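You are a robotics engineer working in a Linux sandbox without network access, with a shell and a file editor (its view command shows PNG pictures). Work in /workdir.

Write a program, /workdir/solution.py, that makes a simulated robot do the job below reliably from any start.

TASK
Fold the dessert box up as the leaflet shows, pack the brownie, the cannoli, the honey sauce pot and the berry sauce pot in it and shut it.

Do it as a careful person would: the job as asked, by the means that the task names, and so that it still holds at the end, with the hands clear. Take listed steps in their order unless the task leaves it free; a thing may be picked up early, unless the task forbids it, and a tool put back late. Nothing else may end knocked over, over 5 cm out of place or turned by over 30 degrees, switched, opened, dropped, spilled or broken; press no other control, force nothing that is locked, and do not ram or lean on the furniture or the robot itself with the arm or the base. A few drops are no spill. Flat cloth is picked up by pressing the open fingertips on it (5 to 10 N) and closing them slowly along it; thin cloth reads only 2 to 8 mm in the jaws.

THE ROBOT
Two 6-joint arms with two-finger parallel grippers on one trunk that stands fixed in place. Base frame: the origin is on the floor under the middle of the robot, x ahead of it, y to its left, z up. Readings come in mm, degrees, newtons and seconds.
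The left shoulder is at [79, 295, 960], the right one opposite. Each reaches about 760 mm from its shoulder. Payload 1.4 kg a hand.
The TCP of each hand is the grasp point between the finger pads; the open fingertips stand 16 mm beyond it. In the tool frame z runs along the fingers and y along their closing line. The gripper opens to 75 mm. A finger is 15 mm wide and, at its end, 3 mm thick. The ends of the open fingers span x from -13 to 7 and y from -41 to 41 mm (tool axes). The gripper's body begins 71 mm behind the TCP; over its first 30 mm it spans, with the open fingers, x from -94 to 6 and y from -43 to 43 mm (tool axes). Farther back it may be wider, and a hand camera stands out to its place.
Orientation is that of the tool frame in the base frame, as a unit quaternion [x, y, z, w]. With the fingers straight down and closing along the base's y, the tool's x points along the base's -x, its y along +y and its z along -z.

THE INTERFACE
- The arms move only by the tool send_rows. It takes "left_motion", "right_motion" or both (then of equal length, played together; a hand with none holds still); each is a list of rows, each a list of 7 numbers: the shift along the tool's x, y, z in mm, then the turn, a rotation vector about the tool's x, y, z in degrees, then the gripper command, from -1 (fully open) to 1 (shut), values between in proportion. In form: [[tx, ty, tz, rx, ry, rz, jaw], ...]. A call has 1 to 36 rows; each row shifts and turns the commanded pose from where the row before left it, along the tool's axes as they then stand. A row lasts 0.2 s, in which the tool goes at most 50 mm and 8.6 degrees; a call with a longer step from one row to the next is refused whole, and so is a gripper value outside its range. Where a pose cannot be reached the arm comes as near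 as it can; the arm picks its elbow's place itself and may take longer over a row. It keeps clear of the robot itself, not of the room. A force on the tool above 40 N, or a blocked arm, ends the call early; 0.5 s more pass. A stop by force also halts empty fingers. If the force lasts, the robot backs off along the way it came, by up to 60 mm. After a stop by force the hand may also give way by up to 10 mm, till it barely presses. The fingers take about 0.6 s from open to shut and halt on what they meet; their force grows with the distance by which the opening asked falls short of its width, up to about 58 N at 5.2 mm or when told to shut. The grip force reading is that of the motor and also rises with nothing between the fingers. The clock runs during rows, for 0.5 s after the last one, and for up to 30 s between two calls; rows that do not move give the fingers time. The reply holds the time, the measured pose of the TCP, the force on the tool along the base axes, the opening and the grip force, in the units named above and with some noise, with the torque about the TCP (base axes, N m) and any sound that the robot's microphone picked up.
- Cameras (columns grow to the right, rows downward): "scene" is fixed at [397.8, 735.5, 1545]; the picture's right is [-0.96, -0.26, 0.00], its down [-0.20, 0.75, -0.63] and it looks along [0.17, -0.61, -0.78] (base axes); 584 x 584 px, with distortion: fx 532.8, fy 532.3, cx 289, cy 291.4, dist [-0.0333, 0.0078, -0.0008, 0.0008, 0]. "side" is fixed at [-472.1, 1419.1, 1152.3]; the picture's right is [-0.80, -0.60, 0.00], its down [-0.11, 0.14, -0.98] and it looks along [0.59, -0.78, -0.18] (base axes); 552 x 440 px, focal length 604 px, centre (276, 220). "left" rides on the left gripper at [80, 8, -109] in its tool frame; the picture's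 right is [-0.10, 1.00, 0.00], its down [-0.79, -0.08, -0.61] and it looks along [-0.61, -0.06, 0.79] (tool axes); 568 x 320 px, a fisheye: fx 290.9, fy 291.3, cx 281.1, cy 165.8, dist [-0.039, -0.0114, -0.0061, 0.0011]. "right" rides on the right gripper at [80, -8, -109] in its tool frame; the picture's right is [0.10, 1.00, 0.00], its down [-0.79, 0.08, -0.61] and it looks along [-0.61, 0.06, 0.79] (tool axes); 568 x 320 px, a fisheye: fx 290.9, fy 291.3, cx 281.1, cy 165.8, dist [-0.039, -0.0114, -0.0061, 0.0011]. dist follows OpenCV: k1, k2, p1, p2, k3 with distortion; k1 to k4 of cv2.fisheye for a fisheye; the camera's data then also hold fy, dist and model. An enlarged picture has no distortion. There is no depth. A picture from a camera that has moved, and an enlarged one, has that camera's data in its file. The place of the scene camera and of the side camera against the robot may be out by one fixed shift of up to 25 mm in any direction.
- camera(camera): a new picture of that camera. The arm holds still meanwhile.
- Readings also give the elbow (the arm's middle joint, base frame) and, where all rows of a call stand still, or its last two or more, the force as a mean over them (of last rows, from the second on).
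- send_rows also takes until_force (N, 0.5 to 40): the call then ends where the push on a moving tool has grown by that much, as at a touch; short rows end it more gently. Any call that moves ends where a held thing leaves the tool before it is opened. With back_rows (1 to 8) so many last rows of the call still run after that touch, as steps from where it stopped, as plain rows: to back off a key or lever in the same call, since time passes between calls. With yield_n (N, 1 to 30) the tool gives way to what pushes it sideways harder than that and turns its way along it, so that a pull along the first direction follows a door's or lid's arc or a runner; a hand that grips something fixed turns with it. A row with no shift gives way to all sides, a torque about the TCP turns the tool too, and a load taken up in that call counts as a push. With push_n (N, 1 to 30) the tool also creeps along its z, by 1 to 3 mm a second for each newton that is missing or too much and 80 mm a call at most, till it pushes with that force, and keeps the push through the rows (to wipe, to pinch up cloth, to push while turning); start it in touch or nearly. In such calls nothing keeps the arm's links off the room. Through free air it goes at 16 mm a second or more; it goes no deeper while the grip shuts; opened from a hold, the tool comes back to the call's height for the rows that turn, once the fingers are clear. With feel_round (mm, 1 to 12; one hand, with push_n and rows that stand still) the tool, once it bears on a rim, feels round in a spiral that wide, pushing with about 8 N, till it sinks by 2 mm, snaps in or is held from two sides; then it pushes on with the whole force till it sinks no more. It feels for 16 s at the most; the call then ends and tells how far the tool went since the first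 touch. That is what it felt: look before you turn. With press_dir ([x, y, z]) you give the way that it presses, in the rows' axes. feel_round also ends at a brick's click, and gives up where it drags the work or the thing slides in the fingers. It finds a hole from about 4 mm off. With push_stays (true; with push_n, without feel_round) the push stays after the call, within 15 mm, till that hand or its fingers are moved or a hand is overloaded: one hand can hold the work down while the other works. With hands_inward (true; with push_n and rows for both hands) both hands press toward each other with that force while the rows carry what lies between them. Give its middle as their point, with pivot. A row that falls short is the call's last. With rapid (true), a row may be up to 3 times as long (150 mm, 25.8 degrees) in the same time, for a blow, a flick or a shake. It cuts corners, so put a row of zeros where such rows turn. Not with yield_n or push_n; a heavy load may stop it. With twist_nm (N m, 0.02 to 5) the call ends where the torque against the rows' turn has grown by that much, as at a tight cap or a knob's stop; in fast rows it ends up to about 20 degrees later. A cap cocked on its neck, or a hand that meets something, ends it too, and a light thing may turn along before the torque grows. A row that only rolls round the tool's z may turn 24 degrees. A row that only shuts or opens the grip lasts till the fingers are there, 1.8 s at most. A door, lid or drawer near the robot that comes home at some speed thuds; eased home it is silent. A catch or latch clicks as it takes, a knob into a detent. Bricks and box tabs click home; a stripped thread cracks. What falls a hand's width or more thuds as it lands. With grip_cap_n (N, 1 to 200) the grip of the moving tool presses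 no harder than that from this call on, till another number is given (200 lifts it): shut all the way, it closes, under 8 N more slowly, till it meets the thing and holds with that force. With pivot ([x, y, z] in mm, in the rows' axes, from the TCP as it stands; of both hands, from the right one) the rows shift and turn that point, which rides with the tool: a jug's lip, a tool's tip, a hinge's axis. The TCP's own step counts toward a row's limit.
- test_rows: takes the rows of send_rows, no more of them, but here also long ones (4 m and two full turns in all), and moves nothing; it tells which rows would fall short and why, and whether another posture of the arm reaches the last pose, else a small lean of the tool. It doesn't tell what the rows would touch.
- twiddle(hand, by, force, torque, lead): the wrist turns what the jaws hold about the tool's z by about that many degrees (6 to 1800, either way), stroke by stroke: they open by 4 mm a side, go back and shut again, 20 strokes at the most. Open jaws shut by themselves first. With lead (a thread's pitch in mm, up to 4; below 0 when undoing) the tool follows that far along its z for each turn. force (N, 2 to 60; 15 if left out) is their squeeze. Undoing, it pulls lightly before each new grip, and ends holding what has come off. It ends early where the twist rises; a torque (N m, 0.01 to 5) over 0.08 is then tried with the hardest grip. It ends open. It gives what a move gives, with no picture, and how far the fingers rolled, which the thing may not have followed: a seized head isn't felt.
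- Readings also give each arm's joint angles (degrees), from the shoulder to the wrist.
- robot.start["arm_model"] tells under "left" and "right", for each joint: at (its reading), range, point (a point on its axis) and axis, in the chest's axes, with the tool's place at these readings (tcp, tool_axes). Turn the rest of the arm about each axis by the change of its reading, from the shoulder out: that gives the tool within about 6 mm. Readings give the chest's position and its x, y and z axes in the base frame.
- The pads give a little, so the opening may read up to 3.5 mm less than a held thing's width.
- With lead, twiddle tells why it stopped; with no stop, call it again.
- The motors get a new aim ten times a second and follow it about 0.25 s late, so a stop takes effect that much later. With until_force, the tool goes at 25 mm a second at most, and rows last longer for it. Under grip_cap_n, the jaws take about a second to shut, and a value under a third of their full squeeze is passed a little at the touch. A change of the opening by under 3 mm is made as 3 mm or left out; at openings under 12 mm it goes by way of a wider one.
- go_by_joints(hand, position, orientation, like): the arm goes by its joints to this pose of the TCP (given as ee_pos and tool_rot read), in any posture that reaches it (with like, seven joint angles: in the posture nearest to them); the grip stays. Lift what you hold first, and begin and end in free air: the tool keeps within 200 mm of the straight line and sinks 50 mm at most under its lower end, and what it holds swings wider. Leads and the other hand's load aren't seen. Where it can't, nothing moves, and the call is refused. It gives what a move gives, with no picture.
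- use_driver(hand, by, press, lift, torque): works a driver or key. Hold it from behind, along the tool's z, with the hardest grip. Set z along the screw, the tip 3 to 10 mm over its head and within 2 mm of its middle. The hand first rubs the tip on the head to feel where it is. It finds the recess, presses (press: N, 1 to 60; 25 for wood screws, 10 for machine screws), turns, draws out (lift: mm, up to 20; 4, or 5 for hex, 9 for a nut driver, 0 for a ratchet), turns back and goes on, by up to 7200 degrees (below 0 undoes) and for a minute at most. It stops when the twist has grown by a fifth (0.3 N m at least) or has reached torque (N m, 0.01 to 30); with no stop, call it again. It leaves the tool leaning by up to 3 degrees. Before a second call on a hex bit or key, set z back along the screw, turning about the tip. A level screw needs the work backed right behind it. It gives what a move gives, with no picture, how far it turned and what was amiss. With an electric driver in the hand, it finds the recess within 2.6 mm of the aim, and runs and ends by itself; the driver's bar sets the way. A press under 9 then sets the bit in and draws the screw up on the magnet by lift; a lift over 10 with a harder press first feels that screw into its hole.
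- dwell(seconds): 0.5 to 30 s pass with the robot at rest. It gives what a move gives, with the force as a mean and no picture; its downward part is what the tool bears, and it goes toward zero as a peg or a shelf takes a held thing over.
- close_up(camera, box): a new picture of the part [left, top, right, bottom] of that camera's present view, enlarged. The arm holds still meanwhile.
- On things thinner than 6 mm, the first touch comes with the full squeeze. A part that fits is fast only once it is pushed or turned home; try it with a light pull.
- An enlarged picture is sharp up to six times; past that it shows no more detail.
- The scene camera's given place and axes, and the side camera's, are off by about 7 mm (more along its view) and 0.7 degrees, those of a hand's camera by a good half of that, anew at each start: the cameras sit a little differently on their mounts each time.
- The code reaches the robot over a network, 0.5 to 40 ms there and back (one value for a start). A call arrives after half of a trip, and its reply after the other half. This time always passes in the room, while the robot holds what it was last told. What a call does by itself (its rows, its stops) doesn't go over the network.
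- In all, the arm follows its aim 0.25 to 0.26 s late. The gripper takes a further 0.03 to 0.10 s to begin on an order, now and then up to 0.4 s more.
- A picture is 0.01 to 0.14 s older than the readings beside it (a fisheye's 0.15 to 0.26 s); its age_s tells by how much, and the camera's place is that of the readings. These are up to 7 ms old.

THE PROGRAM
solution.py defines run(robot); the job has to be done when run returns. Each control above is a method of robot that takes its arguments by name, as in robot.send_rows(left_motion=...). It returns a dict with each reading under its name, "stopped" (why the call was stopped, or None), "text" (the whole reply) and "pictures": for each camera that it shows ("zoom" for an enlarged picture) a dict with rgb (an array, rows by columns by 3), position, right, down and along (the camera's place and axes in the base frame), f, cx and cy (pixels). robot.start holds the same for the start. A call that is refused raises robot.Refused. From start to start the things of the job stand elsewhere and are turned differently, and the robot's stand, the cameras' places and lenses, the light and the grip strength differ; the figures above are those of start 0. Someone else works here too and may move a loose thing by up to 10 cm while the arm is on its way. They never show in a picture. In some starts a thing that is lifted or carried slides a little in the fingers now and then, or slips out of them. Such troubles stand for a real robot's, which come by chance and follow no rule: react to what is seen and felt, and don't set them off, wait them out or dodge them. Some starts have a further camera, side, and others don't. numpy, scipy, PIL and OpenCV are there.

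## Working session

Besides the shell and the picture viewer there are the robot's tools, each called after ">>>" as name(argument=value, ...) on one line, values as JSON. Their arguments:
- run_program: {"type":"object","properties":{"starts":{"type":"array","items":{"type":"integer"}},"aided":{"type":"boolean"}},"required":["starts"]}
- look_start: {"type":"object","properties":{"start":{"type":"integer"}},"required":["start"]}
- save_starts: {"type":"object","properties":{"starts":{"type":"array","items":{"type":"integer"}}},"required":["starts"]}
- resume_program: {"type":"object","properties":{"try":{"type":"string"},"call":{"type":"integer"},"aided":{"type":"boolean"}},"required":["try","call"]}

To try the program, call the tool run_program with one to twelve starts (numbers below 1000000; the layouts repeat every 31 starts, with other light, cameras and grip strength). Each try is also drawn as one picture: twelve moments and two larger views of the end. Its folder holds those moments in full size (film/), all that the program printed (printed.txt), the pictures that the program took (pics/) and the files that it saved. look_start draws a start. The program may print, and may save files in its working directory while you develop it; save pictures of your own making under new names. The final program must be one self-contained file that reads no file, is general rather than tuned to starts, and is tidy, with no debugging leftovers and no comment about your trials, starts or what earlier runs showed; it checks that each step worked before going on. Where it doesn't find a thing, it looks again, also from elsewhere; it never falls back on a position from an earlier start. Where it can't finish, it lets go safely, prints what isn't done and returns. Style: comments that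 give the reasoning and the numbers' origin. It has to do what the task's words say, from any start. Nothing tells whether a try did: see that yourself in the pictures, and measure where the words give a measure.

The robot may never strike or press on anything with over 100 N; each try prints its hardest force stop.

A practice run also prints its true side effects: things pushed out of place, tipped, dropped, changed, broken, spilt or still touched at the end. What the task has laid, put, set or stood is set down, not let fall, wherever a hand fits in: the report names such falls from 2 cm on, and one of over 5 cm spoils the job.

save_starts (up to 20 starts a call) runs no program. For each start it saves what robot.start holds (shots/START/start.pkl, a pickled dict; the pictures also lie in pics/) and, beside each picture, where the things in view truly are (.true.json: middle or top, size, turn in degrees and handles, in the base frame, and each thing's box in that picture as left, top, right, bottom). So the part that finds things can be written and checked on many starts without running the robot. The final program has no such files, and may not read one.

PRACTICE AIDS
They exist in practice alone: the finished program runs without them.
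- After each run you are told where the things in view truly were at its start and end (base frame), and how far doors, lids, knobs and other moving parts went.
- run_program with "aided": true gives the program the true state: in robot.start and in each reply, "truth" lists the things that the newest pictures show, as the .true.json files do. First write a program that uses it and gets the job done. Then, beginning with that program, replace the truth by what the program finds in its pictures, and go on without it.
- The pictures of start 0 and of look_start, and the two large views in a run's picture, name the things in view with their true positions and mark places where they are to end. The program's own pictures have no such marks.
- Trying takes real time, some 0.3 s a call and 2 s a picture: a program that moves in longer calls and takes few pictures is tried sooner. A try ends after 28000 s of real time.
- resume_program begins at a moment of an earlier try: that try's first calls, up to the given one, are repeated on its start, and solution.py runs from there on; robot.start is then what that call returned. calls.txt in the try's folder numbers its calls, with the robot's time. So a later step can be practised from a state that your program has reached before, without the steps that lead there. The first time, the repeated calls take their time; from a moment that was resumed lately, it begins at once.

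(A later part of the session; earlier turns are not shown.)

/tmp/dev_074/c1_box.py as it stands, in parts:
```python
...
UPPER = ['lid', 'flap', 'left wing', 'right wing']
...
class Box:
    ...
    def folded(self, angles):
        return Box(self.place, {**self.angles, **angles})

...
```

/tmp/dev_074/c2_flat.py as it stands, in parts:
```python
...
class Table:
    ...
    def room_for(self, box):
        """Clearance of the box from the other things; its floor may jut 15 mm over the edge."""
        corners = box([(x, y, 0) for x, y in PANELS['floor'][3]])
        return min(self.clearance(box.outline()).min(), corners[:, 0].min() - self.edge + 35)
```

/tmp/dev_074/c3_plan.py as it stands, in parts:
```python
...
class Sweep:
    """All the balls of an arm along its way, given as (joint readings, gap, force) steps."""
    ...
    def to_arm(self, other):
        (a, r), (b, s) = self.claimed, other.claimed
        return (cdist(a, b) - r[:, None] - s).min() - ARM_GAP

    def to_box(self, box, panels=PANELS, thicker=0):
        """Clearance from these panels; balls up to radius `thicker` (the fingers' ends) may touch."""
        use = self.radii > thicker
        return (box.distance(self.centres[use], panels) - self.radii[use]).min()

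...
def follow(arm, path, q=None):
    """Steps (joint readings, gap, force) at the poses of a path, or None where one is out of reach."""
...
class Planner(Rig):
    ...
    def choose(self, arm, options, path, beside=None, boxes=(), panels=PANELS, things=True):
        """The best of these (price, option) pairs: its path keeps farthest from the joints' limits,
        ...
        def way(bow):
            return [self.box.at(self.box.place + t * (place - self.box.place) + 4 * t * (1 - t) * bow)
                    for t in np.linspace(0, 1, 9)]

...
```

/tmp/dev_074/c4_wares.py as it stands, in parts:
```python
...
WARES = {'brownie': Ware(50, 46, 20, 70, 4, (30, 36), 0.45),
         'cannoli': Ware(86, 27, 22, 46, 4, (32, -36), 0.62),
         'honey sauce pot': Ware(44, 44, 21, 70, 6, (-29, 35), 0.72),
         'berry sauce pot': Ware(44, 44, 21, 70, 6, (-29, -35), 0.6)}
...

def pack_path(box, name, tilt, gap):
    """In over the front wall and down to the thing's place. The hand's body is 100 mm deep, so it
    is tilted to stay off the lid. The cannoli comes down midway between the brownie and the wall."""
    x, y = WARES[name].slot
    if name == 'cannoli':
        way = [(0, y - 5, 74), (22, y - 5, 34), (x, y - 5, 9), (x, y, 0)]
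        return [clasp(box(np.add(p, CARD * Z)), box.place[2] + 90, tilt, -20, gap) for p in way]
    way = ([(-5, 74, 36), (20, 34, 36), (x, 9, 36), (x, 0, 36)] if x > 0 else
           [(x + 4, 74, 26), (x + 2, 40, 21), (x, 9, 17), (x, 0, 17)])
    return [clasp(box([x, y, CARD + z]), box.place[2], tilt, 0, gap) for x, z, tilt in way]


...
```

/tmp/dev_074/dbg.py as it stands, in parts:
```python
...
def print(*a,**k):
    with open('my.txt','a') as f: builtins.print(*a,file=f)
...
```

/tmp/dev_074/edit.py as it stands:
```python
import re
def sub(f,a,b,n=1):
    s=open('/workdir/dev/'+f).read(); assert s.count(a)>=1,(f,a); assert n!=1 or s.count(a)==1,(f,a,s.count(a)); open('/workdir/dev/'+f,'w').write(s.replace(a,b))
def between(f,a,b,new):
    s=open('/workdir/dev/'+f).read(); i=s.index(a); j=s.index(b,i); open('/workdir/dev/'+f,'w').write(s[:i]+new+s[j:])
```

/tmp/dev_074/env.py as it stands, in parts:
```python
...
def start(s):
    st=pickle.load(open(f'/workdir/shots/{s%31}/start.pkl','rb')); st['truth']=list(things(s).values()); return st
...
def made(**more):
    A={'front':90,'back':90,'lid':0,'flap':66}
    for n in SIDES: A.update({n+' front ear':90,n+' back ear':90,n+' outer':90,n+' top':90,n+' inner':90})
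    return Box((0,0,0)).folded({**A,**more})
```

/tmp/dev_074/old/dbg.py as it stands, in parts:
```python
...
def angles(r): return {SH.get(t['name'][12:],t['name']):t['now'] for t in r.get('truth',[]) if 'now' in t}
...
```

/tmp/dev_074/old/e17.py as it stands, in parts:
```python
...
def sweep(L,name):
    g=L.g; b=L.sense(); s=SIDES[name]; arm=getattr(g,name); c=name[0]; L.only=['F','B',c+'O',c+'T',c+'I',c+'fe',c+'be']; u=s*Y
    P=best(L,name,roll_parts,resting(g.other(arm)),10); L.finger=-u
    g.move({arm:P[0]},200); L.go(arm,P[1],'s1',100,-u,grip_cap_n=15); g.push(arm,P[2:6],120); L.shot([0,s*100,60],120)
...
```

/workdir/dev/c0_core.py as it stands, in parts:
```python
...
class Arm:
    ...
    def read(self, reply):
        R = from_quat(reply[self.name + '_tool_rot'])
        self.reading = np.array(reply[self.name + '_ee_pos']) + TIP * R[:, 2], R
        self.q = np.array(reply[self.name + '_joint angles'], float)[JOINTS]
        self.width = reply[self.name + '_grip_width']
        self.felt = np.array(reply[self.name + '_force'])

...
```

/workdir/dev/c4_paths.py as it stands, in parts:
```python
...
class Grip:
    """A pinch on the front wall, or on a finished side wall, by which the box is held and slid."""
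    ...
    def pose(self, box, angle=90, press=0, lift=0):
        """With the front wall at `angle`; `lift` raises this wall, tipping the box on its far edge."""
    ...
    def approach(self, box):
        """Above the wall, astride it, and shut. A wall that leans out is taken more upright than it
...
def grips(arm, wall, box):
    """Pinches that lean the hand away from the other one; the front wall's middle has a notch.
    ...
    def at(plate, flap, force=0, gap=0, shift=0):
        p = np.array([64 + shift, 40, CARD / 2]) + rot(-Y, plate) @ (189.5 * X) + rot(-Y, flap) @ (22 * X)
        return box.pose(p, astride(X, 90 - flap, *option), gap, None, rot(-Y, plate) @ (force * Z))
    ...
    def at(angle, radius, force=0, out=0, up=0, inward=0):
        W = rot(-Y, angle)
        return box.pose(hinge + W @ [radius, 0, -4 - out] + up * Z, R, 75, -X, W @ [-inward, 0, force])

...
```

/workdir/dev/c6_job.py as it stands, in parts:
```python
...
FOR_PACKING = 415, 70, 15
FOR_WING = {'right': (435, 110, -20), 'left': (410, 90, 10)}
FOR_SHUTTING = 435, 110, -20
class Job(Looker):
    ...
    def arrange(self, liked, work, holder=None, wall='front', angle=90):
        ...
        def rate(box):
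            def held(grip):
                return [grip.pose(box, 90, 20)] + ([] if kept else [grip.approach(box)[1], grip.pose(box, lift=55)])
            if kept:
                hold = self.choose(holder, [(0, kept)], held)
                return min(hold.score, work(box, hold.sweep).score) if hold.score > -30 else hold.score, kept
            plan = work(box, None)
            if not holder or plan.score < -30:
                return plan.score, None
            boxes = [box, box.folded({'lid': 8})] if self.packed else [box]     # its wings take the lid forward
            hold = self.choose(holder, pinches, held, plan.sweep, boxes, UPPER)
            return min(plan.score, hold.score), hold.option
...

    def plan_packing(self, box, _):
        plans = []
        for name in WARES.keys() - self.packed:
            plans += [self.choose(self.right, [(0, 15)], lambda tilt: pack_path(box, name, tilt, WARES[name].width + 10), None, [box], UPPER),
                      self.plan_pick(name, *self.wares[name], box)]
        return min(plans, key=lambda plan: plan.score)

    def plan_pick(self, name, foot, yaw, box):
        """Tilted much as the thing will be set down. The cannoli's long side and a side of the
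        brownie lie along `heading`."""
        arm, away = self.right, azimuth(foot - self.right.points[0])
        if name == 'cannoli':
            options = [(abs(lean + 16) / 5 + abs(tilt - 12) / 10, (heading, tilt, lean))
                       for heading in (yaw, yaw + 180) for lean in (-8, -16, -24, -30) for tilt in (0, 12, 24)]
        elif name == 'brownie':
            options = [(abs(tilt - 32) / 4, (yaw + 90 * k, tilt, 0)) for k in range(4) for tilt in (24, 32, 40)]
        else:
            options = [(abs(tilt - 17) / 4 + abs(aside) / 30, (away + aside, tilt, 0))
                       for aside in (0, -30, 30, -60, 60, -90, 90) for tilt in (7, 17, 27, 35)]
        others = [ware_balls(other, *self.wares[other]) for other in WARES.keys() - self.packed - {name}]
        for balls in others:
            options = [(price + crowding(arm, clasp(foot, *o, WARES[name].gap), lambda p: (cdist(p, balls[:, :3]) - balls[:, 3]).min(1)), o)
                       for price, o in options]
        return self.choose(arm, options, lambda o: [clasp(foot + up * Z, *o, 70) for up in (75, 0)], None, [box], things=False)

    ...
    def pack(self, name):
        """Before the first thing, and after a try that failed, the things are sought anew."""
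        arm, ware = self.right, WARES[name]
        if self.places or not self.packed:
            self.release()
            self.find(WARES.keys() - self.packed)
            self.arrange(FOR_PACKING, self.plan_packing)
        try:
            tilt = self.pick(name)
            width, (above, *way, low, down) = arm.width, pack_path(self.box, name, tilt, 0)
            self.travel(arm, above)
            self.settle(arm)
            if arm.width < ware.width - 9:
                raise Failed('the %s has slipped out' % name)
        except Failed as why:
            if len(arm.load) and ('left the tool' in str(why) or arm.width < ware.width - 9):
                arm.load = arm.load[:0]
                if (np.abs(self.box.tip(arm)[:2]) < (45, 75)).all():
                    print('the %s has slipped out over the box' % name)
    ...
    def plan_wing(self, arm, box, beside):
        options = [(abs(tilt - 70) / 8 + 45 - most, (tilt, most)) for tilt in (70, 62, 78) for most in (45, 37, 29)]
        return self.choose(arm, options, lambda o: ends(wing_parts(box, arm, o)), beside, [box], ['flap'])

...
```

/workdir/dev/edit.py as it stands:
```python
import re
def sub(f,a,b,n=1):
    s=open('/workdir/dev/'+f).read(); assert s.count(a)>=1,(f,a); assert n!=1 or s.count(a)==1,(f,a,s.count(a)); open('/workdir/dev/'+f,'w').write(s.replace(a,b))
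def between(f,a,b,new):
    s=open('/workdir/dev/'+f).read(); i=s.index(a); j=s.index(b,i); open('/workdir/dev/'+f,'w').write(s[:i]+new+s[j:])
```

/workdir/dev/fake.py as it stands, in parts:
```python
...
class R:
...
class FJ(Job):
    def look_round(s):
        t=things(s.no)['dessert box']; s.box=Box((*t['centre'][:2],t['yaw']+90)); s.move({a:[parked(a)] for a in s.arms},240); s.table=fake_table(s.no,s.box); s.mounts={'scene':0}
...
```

```bash
cd /workdir; export OMP_NUM_THREADS=1 OPENBLAS_NUM_THREADS=1; cat > /tmp/sc.py <<'E'
__name__='x'
exec(open('/workdir/dev/fake.py').read())
r=R(start(5)); r.job=j=FJ(r); j.no=5; j.log=[]; j.look_round(); j.locked={'left','right'}
base=made(**{'left wing':102})
box=base.at((420,110,-5)); plan=j.plan_wing(j.right,box,None); print(plan.option)
for wall in ('left','front'):
 for p,grip in grips(j.left,wall,base):
    st=follow(j.left,[grip.pose(box, 90, 20),grip.approach(box)[1], grip.pose(box, lift=55)])
    if not st: continue
    sw=Sweep(j.left,st); print(grip,'%.1f room %.0f arm %.0f'%(p,sw.room,sw.to_arm(plan.sweep)),[round(sw.to_box(box.folded({'lid':8}),[k],4)) for k in UPPER], [round(Sweep(j.left,[s]).to_arm(plan.sweep)) for s in st])
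print([round(Sweep(j.right,[s]).to_arm(Sweep(j.left,follow(j.left,[Grip(j.left,'left',1,40,-10,33).pose(box,90,20)])))) for s in plan.sweep.steps])
E
python3 /tmp/sc.py
```

```text
(70, 45)
('left', 'left', 1, 30, -5) 1.4 room 41 arm 99 [9, 1, -13, 149] [101, 99, 119]
('left', 'left', 1, 30, -10) 1.1 room 40 arm 100 [14, 3, -12, 150] [101, 100, 120]
('left', 'left', 1, 30, -15) 0.9 room 38 arm 101 [19, 5, -11, 151] [101, 101, 120]
('left', 'left', 1, 30, -20) 1.1 room 37 arm 101 [24, 8, -10, 152] [101, 101, 120]
('left', 'left', 1, 35, -5) 0.8 room 35 arm 101 [20, 9, -11, 151] [101, 101, 120]
('left', 'left', 1, 35, -10) 0.5 room 34 arm 102 [25, 12, -10, 152] [102, 102, 120]
('left', 'left', 1, 35, -15) 0.2 room 33 arm 102 [30, 16, -9, 153] [102, 102, 121]
('left', 'left', 1, 35, -20) 1.9 room 32 arm 102 [35, 17, -8, 154] [102, 102, 121]
('left', 'left', 1, 40, -5) 0.9 room 30 arm 102 [29, 16, -9, 153] [102, 102, 121]
('left', 'left', 1, 40, -10) 0.6 room 29 arm 102 [34, 18, -8, 154] [102, 102, 121]
('left', 'left', 1, 40, -15) 1.7 room 27 arm 103 [39, 20, -7, 155] [103, 103, 122]
('left', 'left', 1, 40, -20) 3.9 room 26 arm 104 [44, 22, -6, 157] [104, 104, 123]
('left', 'left', 1, 45, -5) 2.8 room 25 arm 103 [39, 21, -7, 155] [103, 103, 122]
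('left', 'left', 1, 45, -10) 4.0 room 24 arm 103 [44, 23, -6, 157] [104, 103, 123]
('left', 'front', 1, 0, 35) 2.5 room 14 arm 1 [35, -23, 16, 98] [8, 8, 1]
('left', 'front', 1, 0, 50) 6.8 room 16 arm 14 [35, -18, 18, 104] [21, 21, 14]
('left', 'front', 1, 15, 35) 4.0 room 5 arm -26 [38, -21, 16, 85] [-14, -14, -26]
('left', 'front', 1, 15, 50) 5.5 room 7 arm -14 [37, -21, 18, 87] [-4, -4, -14]
('left', 'front', 1, 15, 65) 10.1 room 10 arm -1 [37, -21, 16, 91] [9, 9, -1]
('left', 'front', -1, 0, 35) 2.5 room 38 arm -0 [39, -20, 46, 63] [1, 4, 0]
('left', 'front', -1, 0, 50) 4.0 room 38 arm 12 [38, -21, 34, 74] [15, 15, 12]
('left', 'front', -1, 0, 65) 5.5 room 39 arm 26 [38, -21, 23, 86] [28, 28, 26]
('left', 'front', -1, -15, 35) 1.0 room 44 arm 21 [41, -14, 26, 86] [24, 21, 27]
('left', 'front', -1, -15, 50) 2.5 room 44 arm 34 [40, -14, 18, 97] [37, 34, 41]
('left', 'front', -1, -15, 65) 4.0 room 44 arm 47 [39, -15, 15, 109] [51, 47, 55]
('left', 'front', -1, -25, 35) 0.0 room 44 arm 35 [39, -16, 14, 102] [42, 35, 44]
('left', 'front', -1, -25, 50) 1.5 room 42 arm 48 [38, -15, 11, 114] [56, 48, 58]
('left', 'front', -1, -25, 65) 5.5 room 39 arm 63 [37, -10, 16, 127] [70, 63, 73]
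('left', 'front', -1, -35, 35) 1.0 room 40 arm 52 [34, -14, 7, 119] [60, 52, 63]
('left', 'front', -1, -35, 50) 2.7 room 36 arm 66 [36, -6, 12, 131] [73, 66, 77]
('left', 'front', -1, 15, 35) 4.0 room 29 arm -50 [37, -11, 41, 39] [-50, -50, -36]
('left', 'front', -1, 15, 50) 5.5 room 31 arm -34 [36, -15, 44, 42] [-34, -34, -20]
('left', 'front', -1, 15, 65) 7.0 room 32 arm -21 [36, -16, 37, 49] [-21, -18, -5]
[229, 188, 160, 146, 129, 111, 103, 102, 104, 109, 121, 121, 183]
```

```bash
cd /workdir; export OMP_NUM_THREADS=1 OPENBLAS_NUM_THREADS=1; cat > /tmp/e3.py <<'E'
exec(open('/workdir/dev/edit.py').read())
sub('c6_job.py',"""            boxes = [box, box.folded({'lid': 8})] if self.packed else [box]     # its wings take the lid forward
""","""            leant = self.packed and box.angles['lid'] < -7      # folding its wings takes such a lid forward
            boxes = [box, box.folded({'lid': 8})] if leant else [box]
""")
sub('c6_job.py',"FOR_WING = {'right': (435, 110, -20), 'left': (410, 90, 10)}","FOR_WING = {'right': (420, 110, -5), 'left': (410, 90, 10)}")
E
python3 /tmp/e3.py; (python3 dev/fake.py 0 5  > /tmp/f1.txt 2>&1 & python3 dev/fake.py v 22 > /tmp/f2.txt 2>&1; wait); cat /tmp/f1.txt; sed -n '/^packing the brownie/,/^packing the cann/p' /tmp/f2.txt; tail -1 /tmp/f2.txt; ls runs/074_start115 runs/*_start22 2>/dev/null | head -20
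```

```text
0 665s 53cpu 135MB DRAG28 tf(430,166,50):-3/5 n25 L bw(430,166,50):-3/5 n8 [raise_back -3] rw(405,255,-4):17/29 n4 L L rw(410,150,5):11/32 n4 R pb(445,130,39):11/25 n7 L R rw(420,110,-5):11/27 n2 L ll(435,170,-20):12/35 n24
  FAKE travel left ['travel', 'approach'] [ 12.  -0. 449.]
5 629s 15cpu 146MB tf(385,146,50):12/60 n2 L rw(420,215,-4):17/116 n2 R L lw(410,90,4):19/132 n5 R R L ll(435,110,-20):12/135 n2
packing the brownie
    [410. 170.   5.] -99 32 0.3s
    [445. 150.  33.] -99 8 0.5s
    [490. 150.  -3.] -99 8 0.9s
    [415. 250.  27.] -99 6 1.1s
    [460. 250.  -3.] -99 86 1.3s
    [505. 230.  27.] -99 81 1.5s
    [400. 230. -15.] -99 7 1.7s
    [505. 150.  21.] -99 6 2.0s
    [460. 230.  45.] -99 37 2.2s
    [505. 170.  45.] -99 18 2.4s
    [430. 150. -15.] -99 9 2.8s
    [460. 190.  15.] -99 56 3.0s
    [505. 210. -15.] -99 59 3.2s
    [445. 130.   9.] -99 4 3.6s
    [385. 250.   9.] -99 1 3.8s
    [400. 150.  21.] -99 -2 4.1s
    [385. 130.  -3.] -99 3 4.5s
    [505. 210.   9.] -99 75 4.7s
    [460. 250.  21.] -99 58 4.9s
    [460. 190.  -9.] -99 49 5.2s
    [430. 230.   9.] -99 46 5.4s
    [415. 190.  33.] -99 0 5.6s
    [475. 190.  33.] -99 44 5.8s
    [505. 250.  45.] -99 82 6.0s
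    [400. 130.   9.] -10 11 6.4s
  FAKE travel right ['travel', 'pick'] [ -3.  50. 408.]
packing the cannoli
22 657s 49cpu 135MB tf(430,226,56):-4/4 n11 bw(430,226,56):-4/4 n6 [raise_back -4] rw(390,275,-4):3/14 n13 L L rw(390,275,-4):7/14 n1 rw(390,275,-4):7/14 n1 rw(410,170,5):11/22 n4 lw(410,170,5):19/32 n1 R lw(410,170,5):19/32 n1 lw(410,170,5):19/32 n1 lw(410,170,4):5/32 n1 llb(410,170,4):20/32 n1 pb(400,130,9):-10/11 n25 L [pick -3] lw(400,130,9):2/11 n2 R rw(420,150,1):11/22 n3 L L ll(435,210,-26):12/27 n37
runs/074_start115:
calls.txt
film
film.png
log.pkl
my.txt
pics
printed.txt
see001.pkl
see002.pkl
see003.pkl
see004.pkl
see005.pkl
see006.pkl
solution.py
```

```bash
cd /workdir; export OMP_NUM_THREADS=1 OPENBLAS_NUM_THREADS=1; cat > /tmp/sc.py <<'E'
__name__='x'
exec(open('/workdir/dev/fake.py').read())
r=R(start(22)); r.job=j=FJ(r); j.no=22; j.log=[]; j.look_round(); j.locked={'left','right'}
base=made(lid=-14); arm=j.right
for yaw in (3,15,27,39,51):
  for y in (110,130,150,170,190):
    o='%d %d: '%(yaw,y)
    for x in (385,400,415,445,475):
        box=base.at((x,y,yaw)); o+='| %d r%3.0f '%(x,j.table.room_for(box))
        for name in WARES:
            st=follow(arm,pack_path(box,name,15,50)); o+='%3.0f'%Sweep(arm,st).room if st else '  -'
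    print(o,flush=True)
cv2.imwrite('/tmp/t22.png',np.uint8(np.clip(j.table.field*2+100,0,255))[::-1,::-1])
E
python3 /tmp/sc.py
```

```text
3 110: | 385 r-14  35 59 23 47| 400 r-17  30 57 16 46| 415 r-18  24 53  5 44| 445 r-22   6 44  - 36| 475 r-26   - 32  - 22
3 130: | 385 r 10  22 55  2 43| 400 r  6  15 51  - 42| 415 r  6   5 46  - 38| 445 r -1   - 36  - 26| 475 r -6   - 21  -  5
3 150: | 385 r 11  -4 47  - 39| 400 r 26   - 43  - 34| 415 r 25   - 38  - 28| 445 r 20   - 26  - 11| 475 r 16   -  4  -  -
3 170: | 385 r 11   - 39  - 28| 400 r 26   - 34  - 22| 415 r 41   - 28  - 14| 445 r 40   - 11  -  -| 475 r 36   -  -  -  -
3 190: | 385 r 11   - 29  - 13| 400 r 26   - 22  - -1| 415 r 41   - 14  -  -| 445 r 60   -  -  -  -| 475 r 56   -  -  -  -
15 110: | 385 r-12  44 60 33 51| 400 r-15  40 57 28 49| 415 r-18  36 52 22 47| 445 r-23  24 42 -6 37| 475 r-28   3 29  - 23
15 130: | 385 r -8  34 54 21 47| 400 r  6  30 50 13 45| 415 r  1  24 45 -2 40| 445 r -5   6 34  - 28| 475 r -9   - 18  -  8
15 150: | 385 r -8  22 47  - 41| 400 r  7  15 42  - 36| 415 r 22   5 37  - 30| 445 r 17   - 24  - 15| 475 r 13   -  -  -  -
15 170: | 385 r -8  -6 39  - 31| 400 r  7   - 34  - 25| 415 r 22   - 27  - 18| 445 r 37   -  9  -  -| 475 r 33   -  -  -  -
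15 190: | 385 r -8   - 29  - 18| 400 r  7   - 22  -  8| 415 r 22   - 13  -  -| 445 r 52   -  -  -  -| 475 r 53   -  -  -  -
27 110: | 385 r-24  51 48 41 53| 400 r-21  48 47 36 51| 415 r-27  44 46 31 47| 445 r-32  34 39 17 36| 475 r-36  21 24  - 22
27 130: | 385 r-24  43 50 31 49| 400 r -9  39 48 25 45| 415 r -8  34 43 18 40| 445 r-12  23 30  - 27| 475 r-16  -3 11  -  5
27 150: | 385 r-24  33 45 17 41| 400 r -9  28 40  7 36| 415 r  6  22 34  - 30| 445 r  9   2 19  - 14| 475 r  5   -  -  -  -
27 170: | 385 r-24  20 36  - 32| 400 r -9  13 31  - 26| 415 r  6   0 24  - 18| 445 r 29   - -4  -  -| 475 r 24   -  -  -  -
27 190: | 385 r-24   - 26  - 19| 400 r -9   - 18  - 10| 415 r  6   -  7  -  -| 445 r 36   -  -  -  -| 475 r 44   -  -  -  -
39 110: | 385 r-35  57 36 47 53| 400 r-29  53 35 43 50| 415 r-32  50 34 38 45| 445 r-36  41 31 26 34| 475 r-40  29 14  7 16
39 130: | 385 r-35  49 37 38 48| 400 r-20  46 36 33 43| 415 r-12  42 35 28 37| 445 r-16  31 23 12 24| 475 r-20  17  -  -  -
39 150: | 385 r-35  41 39 27 40| 400 r-20  37 35 21 34| 415 r -5  32 29 13 28| 445 r  7  19  9  -  9| 475 r  4   -  -  -  -
39 170: | 385 r-35  31 32 11 30| 400 r-20  25 25  - 24| 415 r -5  19 16  - 15| 445 r 25   -  -  -  -| 475 r 22   -  -  -  -
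39 190: | 385 r-35  16 20  - 17| 400 r-20   7 10  -  6| 415 r -5   -  -  -  -| 445 r 25   -  -  -  -| 475 r 42   -  -  -  -
51 110: | 385 r-40  61 23 51 51| 400 r-27  58 22 47 47| 415 r-30  54 21 43 41| 445 r-34  45 18 32 28| 475 r-38  35  - 17  6
51 130: | 385 r-40  54 25 43 45| 400 r-25  50 24 39 39| 415 r-10  46 22 34 33| 445 r-14  37  9 21 17| 475 r-18  24  -  -  -
51 150: | 385 r-40  46 26 34 36| 400 r-25  42 25 29 30| 415 r-10  38 19 22 23| 445 r 10  27  - -2  -| 475 r  6   9  -  -  -
51 170: | 385 r-40  37 24 21 26| 400 r-25  33 14 14 18| 415 r-10  27  -  1  6| 445 r 20  12  -  -  -| 475 r 24   -  -  -  -
51 190: | 385 r-40  26  7 -6 11| 400 r-25  20  -  -  -| 415 r-10  12  -  -  -| 445 r 20   -  -  -  -| 475 r 44   -  -  -  -
```

```bash
cd /workdir; export OMP_NUM_THREADS=1 OPENBLAS_NUM_THREADS=1; cat > /tmp/e4.py <<'E'
exec(open('/workdir/dev/edit.py').read())
sub('c4_wares.py',"def pack_path(box, name, tilt, gap):","def pack_path(box, name, tilt, gap, turned):")
sub('c4_wares.py',"""is tilted to stay off the lid. The cannoli comes down midway between the brownie and the wall.""","""is tilted to stay off the lid; `turned` to the left, it reaches farther. The cannoli comes down
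    midway between the brownie and the wall.""")
sub('c4_wares.py',"box.place[2], tilt, 0, gap) for x, z, tilt","box.place[2] + turned, tilt, 0, gap) for x, z, tilt")
between('c6_job.py',"    def plan_packing","    def plan_pick",'''    def plan_drop(self, name, box, tilt=15):
        """A round pot may be set down turned any way."""
        options = [(a / 6, a) for a in ((0, 15, 30) if 'pot' in name else (0, 8) if name == 'brownie' else (0,))]
        return self.choose(self.right, options, partial(pack_path, box, name, tilt, WARES[name].width + 10), None, [box], UPPER)

    def plan_packing(self, box, _):
        plans = []
        for name in WARES.keys() - self.packed:
            plans += [self.plan_drop(name, box), self.plan_pick(name, *self.wares[name], box)]
        return min(plans, key=lambda plan: plan.score)

''')
sub('c6_job.py',"""            width, (above, *way, low, down) = arm.width, pack_path(self.box, name, tilt, 0)
""","""            turned = self.plan_drop(name, self.box, tilt).option or 0
            width, (above, *way, low, down) = arm.width, pack_path(self.box, name, tilt, 0, turned)
""")
E
python3 /tmp/e4.py
cat > /tmp/sc.py <<'E'
__name__='x'
exec(open('/workdir/dev/fake.py').read())
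r=R(start(22)); r.job=j=FJ(r); j.no=22; j.log=[]; j.look_round(); j.locked={'left','right'}
base=made(lid=-14); arm=j.right
for yaw in (3,9,15,21,27):
  for y in (130,150,170):
    o='%d %d: '%(yaw,y)
    for x in (385,400,415,430):
        box=base.at((x,y,yaw)); o+='| %d r%3.0f '%(x,j.table.room_for(box))
        for name in WARES:
            p=j.plan_drop(name,box); o+='%3.0f/%d'%(p.score,p.option) if p.sweep else '  -  '
    print(o,flush=True)
box=base.at((400,100,15))
for name,a in (('honey sauce pot',0),('honey sauce pot',30),('berry sauce pot',30),('brownie',0),('brownie',8)):
    sw=Sweep(arm,follow(arm,pack_path(box,name,15,55,a))); print(name,a,{k:round(sw.to_box(box,[k])) for k in ('front','back','left inner','right inner','lid','flap')})
E
python3 /tmp/sc.py
```

```text
3 130: | 385 r 10  17/0 20/0 15/30 20/0| 400 r  6  17/0 20/0 -3/30 20/0| 415 r  6  11/8 20/0  -   20/0| 430 r  1   8/8 20/0  -   20/0
3 150: | 385 r 11  11/8 20/0  -   20/0| 400 r 26   4/8 20/0  -   20/0| 415 r 25   -   20/0  -   20/0| 430 r 22   -   20/0  -   20/0
3 170: | 385 r 11   -   20/0  -   20/0| 400 r 26   -   20/0  -   20/0| 415 r 41   -   20/0  -   18/15| 430 r 42   -   20/0  -   11/30
9 130: | 385 r  1  17/0 20/0 18/15 20/0| 400 r 11  17/0 20/0 12/30 20/0| 415 r  8  17/0 20/0-13/30 20/0| 430 r  6  11/8 20/0  -   20/0
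9 150: | 385 r  1  15/0 20/0-19/30 20/0| 400 r 16  11/8 20/0  -   20/0| 415 r 28   3/8 20/0  -   20/0| 430 r 26   -   20/0  -   20/0
9 170: | 385 r  1  -6/8 20/0  -   20/0| 400 r 16   -   20/0  -   20/0| 415 r 31   -   20/0  -   20/0| 430 r 46   -   20/0  -   12/30
15 130: | 385 r -8  17/0 19/0 20/0 20/0| 400 r  6  17/0 18/0 18/15 20/0| 415 r  1  17/0 18/0  5/30 20/0| 430 r -1  17/0 17/0  -   20/0
15 150: | 385 r -8  17/0 20/0  3/30 20/0| 400 r  7  17/0 19/0  -   20/0| 415 r 22  11/8 18/0  -   20/0| 430 r 21  -0/8 18/0  -   20/0
15 170: | 385 r -8  11/8 20/0  -   20/0| 400 r  7  -6/8 20/0  -   20/0| 415 r 22   -   19/0  -   20/0| 430 r 37   -   19/0  -   11/30
21 130: | 385 r-17  17/0 16/0 20/0 20/0| 400 r -4  17/0 16/0 20/0 20/0| 415 r -6  17/0 15/0 16/15 20/0| 430 r -7  17/0 15/0 -5/30 20/0
21 150: | 385 r-17  17/0 17/0 15/30 20/0| 400 r -2  17/0 16/0 -4/30 20/0| 415 r 13  17/0 16/0  -   20/0| 430 r 15  11/8 16/0  -   20/0
21 170: | 385 r-17  13/0 17/0  -   20/0| 400 r -2  11/8 17/0  -   20/0| 415 r 13 -10/8 16/0  -   20/0| 430 r 28   -   16/0  -    8/15
27 130: | 385 r-24  17/0 14/0 20/0 19/0| 400 r -9  17/0 14/0 20/0 19/0| 415 r -8  17/0 14/0 20/0 19/0| 430 r-12  17/0 13/0  9/15 18/0
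27 150: | 385 r-24  17/0 15/0 20/0 20/0| 400 r -9  17/0 14/0  9/30 19/0| 415 r  6  17/0 14/0-20/30 19/0| 430 r 12  17/0 14/0  -   19/0
27 170: | 385 r-24  17/0 15/0  -   20/0| 400 r -9  14/0 15/0  -   20/0| 415 r  6  10/8 14/0  -   19/0| 430 r 21   -   14/0  -    5/15
honey sauce pot 0 {'front': 10, 'back': 40, 'left inner': 8, 'right inner': 77, 'lid': 30, 'flap': 15}
honey sauce pot 30 {'front': -5, 'back': 33, 'left inner': 6, 'right inner': 76, 'lid': 17, 'flap': 15}
berry sauce pot 30 {'front': -5, 'back': 33, 'left inner': 64, 'right inner': 7, 'lid': 17, 'flap': 12}
brownie 0 {'front': 34, 'back': 16, 'left inner': 5, 'right inner': 77, 'lid': 7, 'flap': 16}
brownie 8 {'front': 31, 'back': 12, 'left inner': 10, 'right inner': 73, 'lid': 2, 'flap': 16}
```

```bash
cd /workdir; export OMP_NUM_THREADS=1 OPENBLAS_NUM_THREADS=1; cat > /tmp/e5.py <<'E'
exec(open('/workdir/dev/edit.py').read())
sub('c4_wares.py',"""    way = ([(-5, 74, 36)""","""    x += turned / 5 * (x < 0)       # which swings a finger towards the front wall
    way = ([(-5, 74, 36)""")
E
python3 /tmp/e5.py; (python3 dev/fake.py 22 1 4 2  > /tmp/f1.txt 2>&1 & python3 dev/fake.py 7 12 19 8 26 > /tmp/f2.txt 2>&1; wait); cat /tmp/f1.txt /tmp/f2.txt; ./mk.sh
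```

```text
  FAKE travel right ['travel', 'pick'] [ -6.  62. 334.]
  FAKE travel left ['travel', 'approach'] [ 16.  -9. 489.]
22 689s 47cpu 135MB tf(430,226,56):-4/4 n11 bw(430,226,56):-4/4 n6 [raise_back -4] rw(390,275,-4):3/14 n13 L L rw(410,170,5):11/22 n4 R pb(385,130,-3):-7/3 n17 L lw(440,170,28):18/29 n9 L R rw(405,150,1):11/24 n8 L L ll(435,210,-26):12/27 n39
1 654s 25cpu 147MB tf(385,186,50):15/30 n5 rw(435,295,-16):10/90 n12 L L rw(410,130,5):11/36 n2 R pb(445,110,33):19/28 n2 L R rw(420,110,-5):11/42 n2 L L ll(435,150,-20):12/71 n19
  FAKE travel right ['travel', 'lift_side'] [ 40.  -3. 296.]
4 658s 57cpu 147MB tf(385,226,50):6/14 n23 rw(390,335,-4):4/78 n19 L L rw(425,190,17):7/37 n44 lw(410,150,4):19/31 n4 R pb(355,170,27):13/36 n4 L lw(355,170,27):1/36 n2 R rw(420,150,-5):11/26 n8 L L ll(405,170,-38):9/36 n60
2 645s 22cpu 147MB tf(385,186,50):15/27 n5 rw(420,255,-10):12/69 n12 L L rw(410,130,5):11/51 n2 R pb(430,90,33):19/28 n5 L R rw(420,110,-5):11/51 n2 L L ll(420,130,-20):12/66 n10
  FAKE travel left ['travel', 'approach'] [ 12.  -0. 449.]
7 620s 18cpu 135MB tf(400,166,50):13/23 n5 rw(420,215,-4):17/54 n2 R L lw(410,90,4):19/69 n5 R R L ll(435,110,-20):12/71 n2
  FAKE travel left ['travel', 'approach'] [ 12.  -0. 449.]
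12 617s 18cpu 147MB tf(400,146,44):15/25 n5 {route -10} rw(420,215,-4):17/92 n2 R L lw(410,90,4):19/82 n5 R R L ll(435,110,-20):12/83 n2
  FAKE travel left ['travel', 'approach'] [ 12.  -0. 449.]
19 619s 14cpu 157MB tf(385,146,50):12/60 n2 rw(420,215,-4):17/144 n2 R L lw(410,90,4):19/134 n5 R R L ll(435,110,-20):12/135 n2
  FAKE travel left ['travel', 'approach'] [ 12.  -0. 449.]
8 612s 14cpu 157MB tf(385,146,50):12/58 n2 rw(420,215,-4):17/120 n2 R L lw(410,90,4):19/127 n5 R R L ll(435,110,-20):12/139 n2
26 673s 56cpu 157MB tf(415,186,50):0/14 n22 L bw(415,186,50):0/14 n3 rw(450,315,-16):6/76 n20 L L rw(410,170,17):-3/30 n39 [roll_side -11] lw(410,130,-2):11/24 n4 R pb(385,150,27):19/24 n7 L R rw(420,130,-5):11/27 n6 L L ll(435,190,-20):12/80 n43
```

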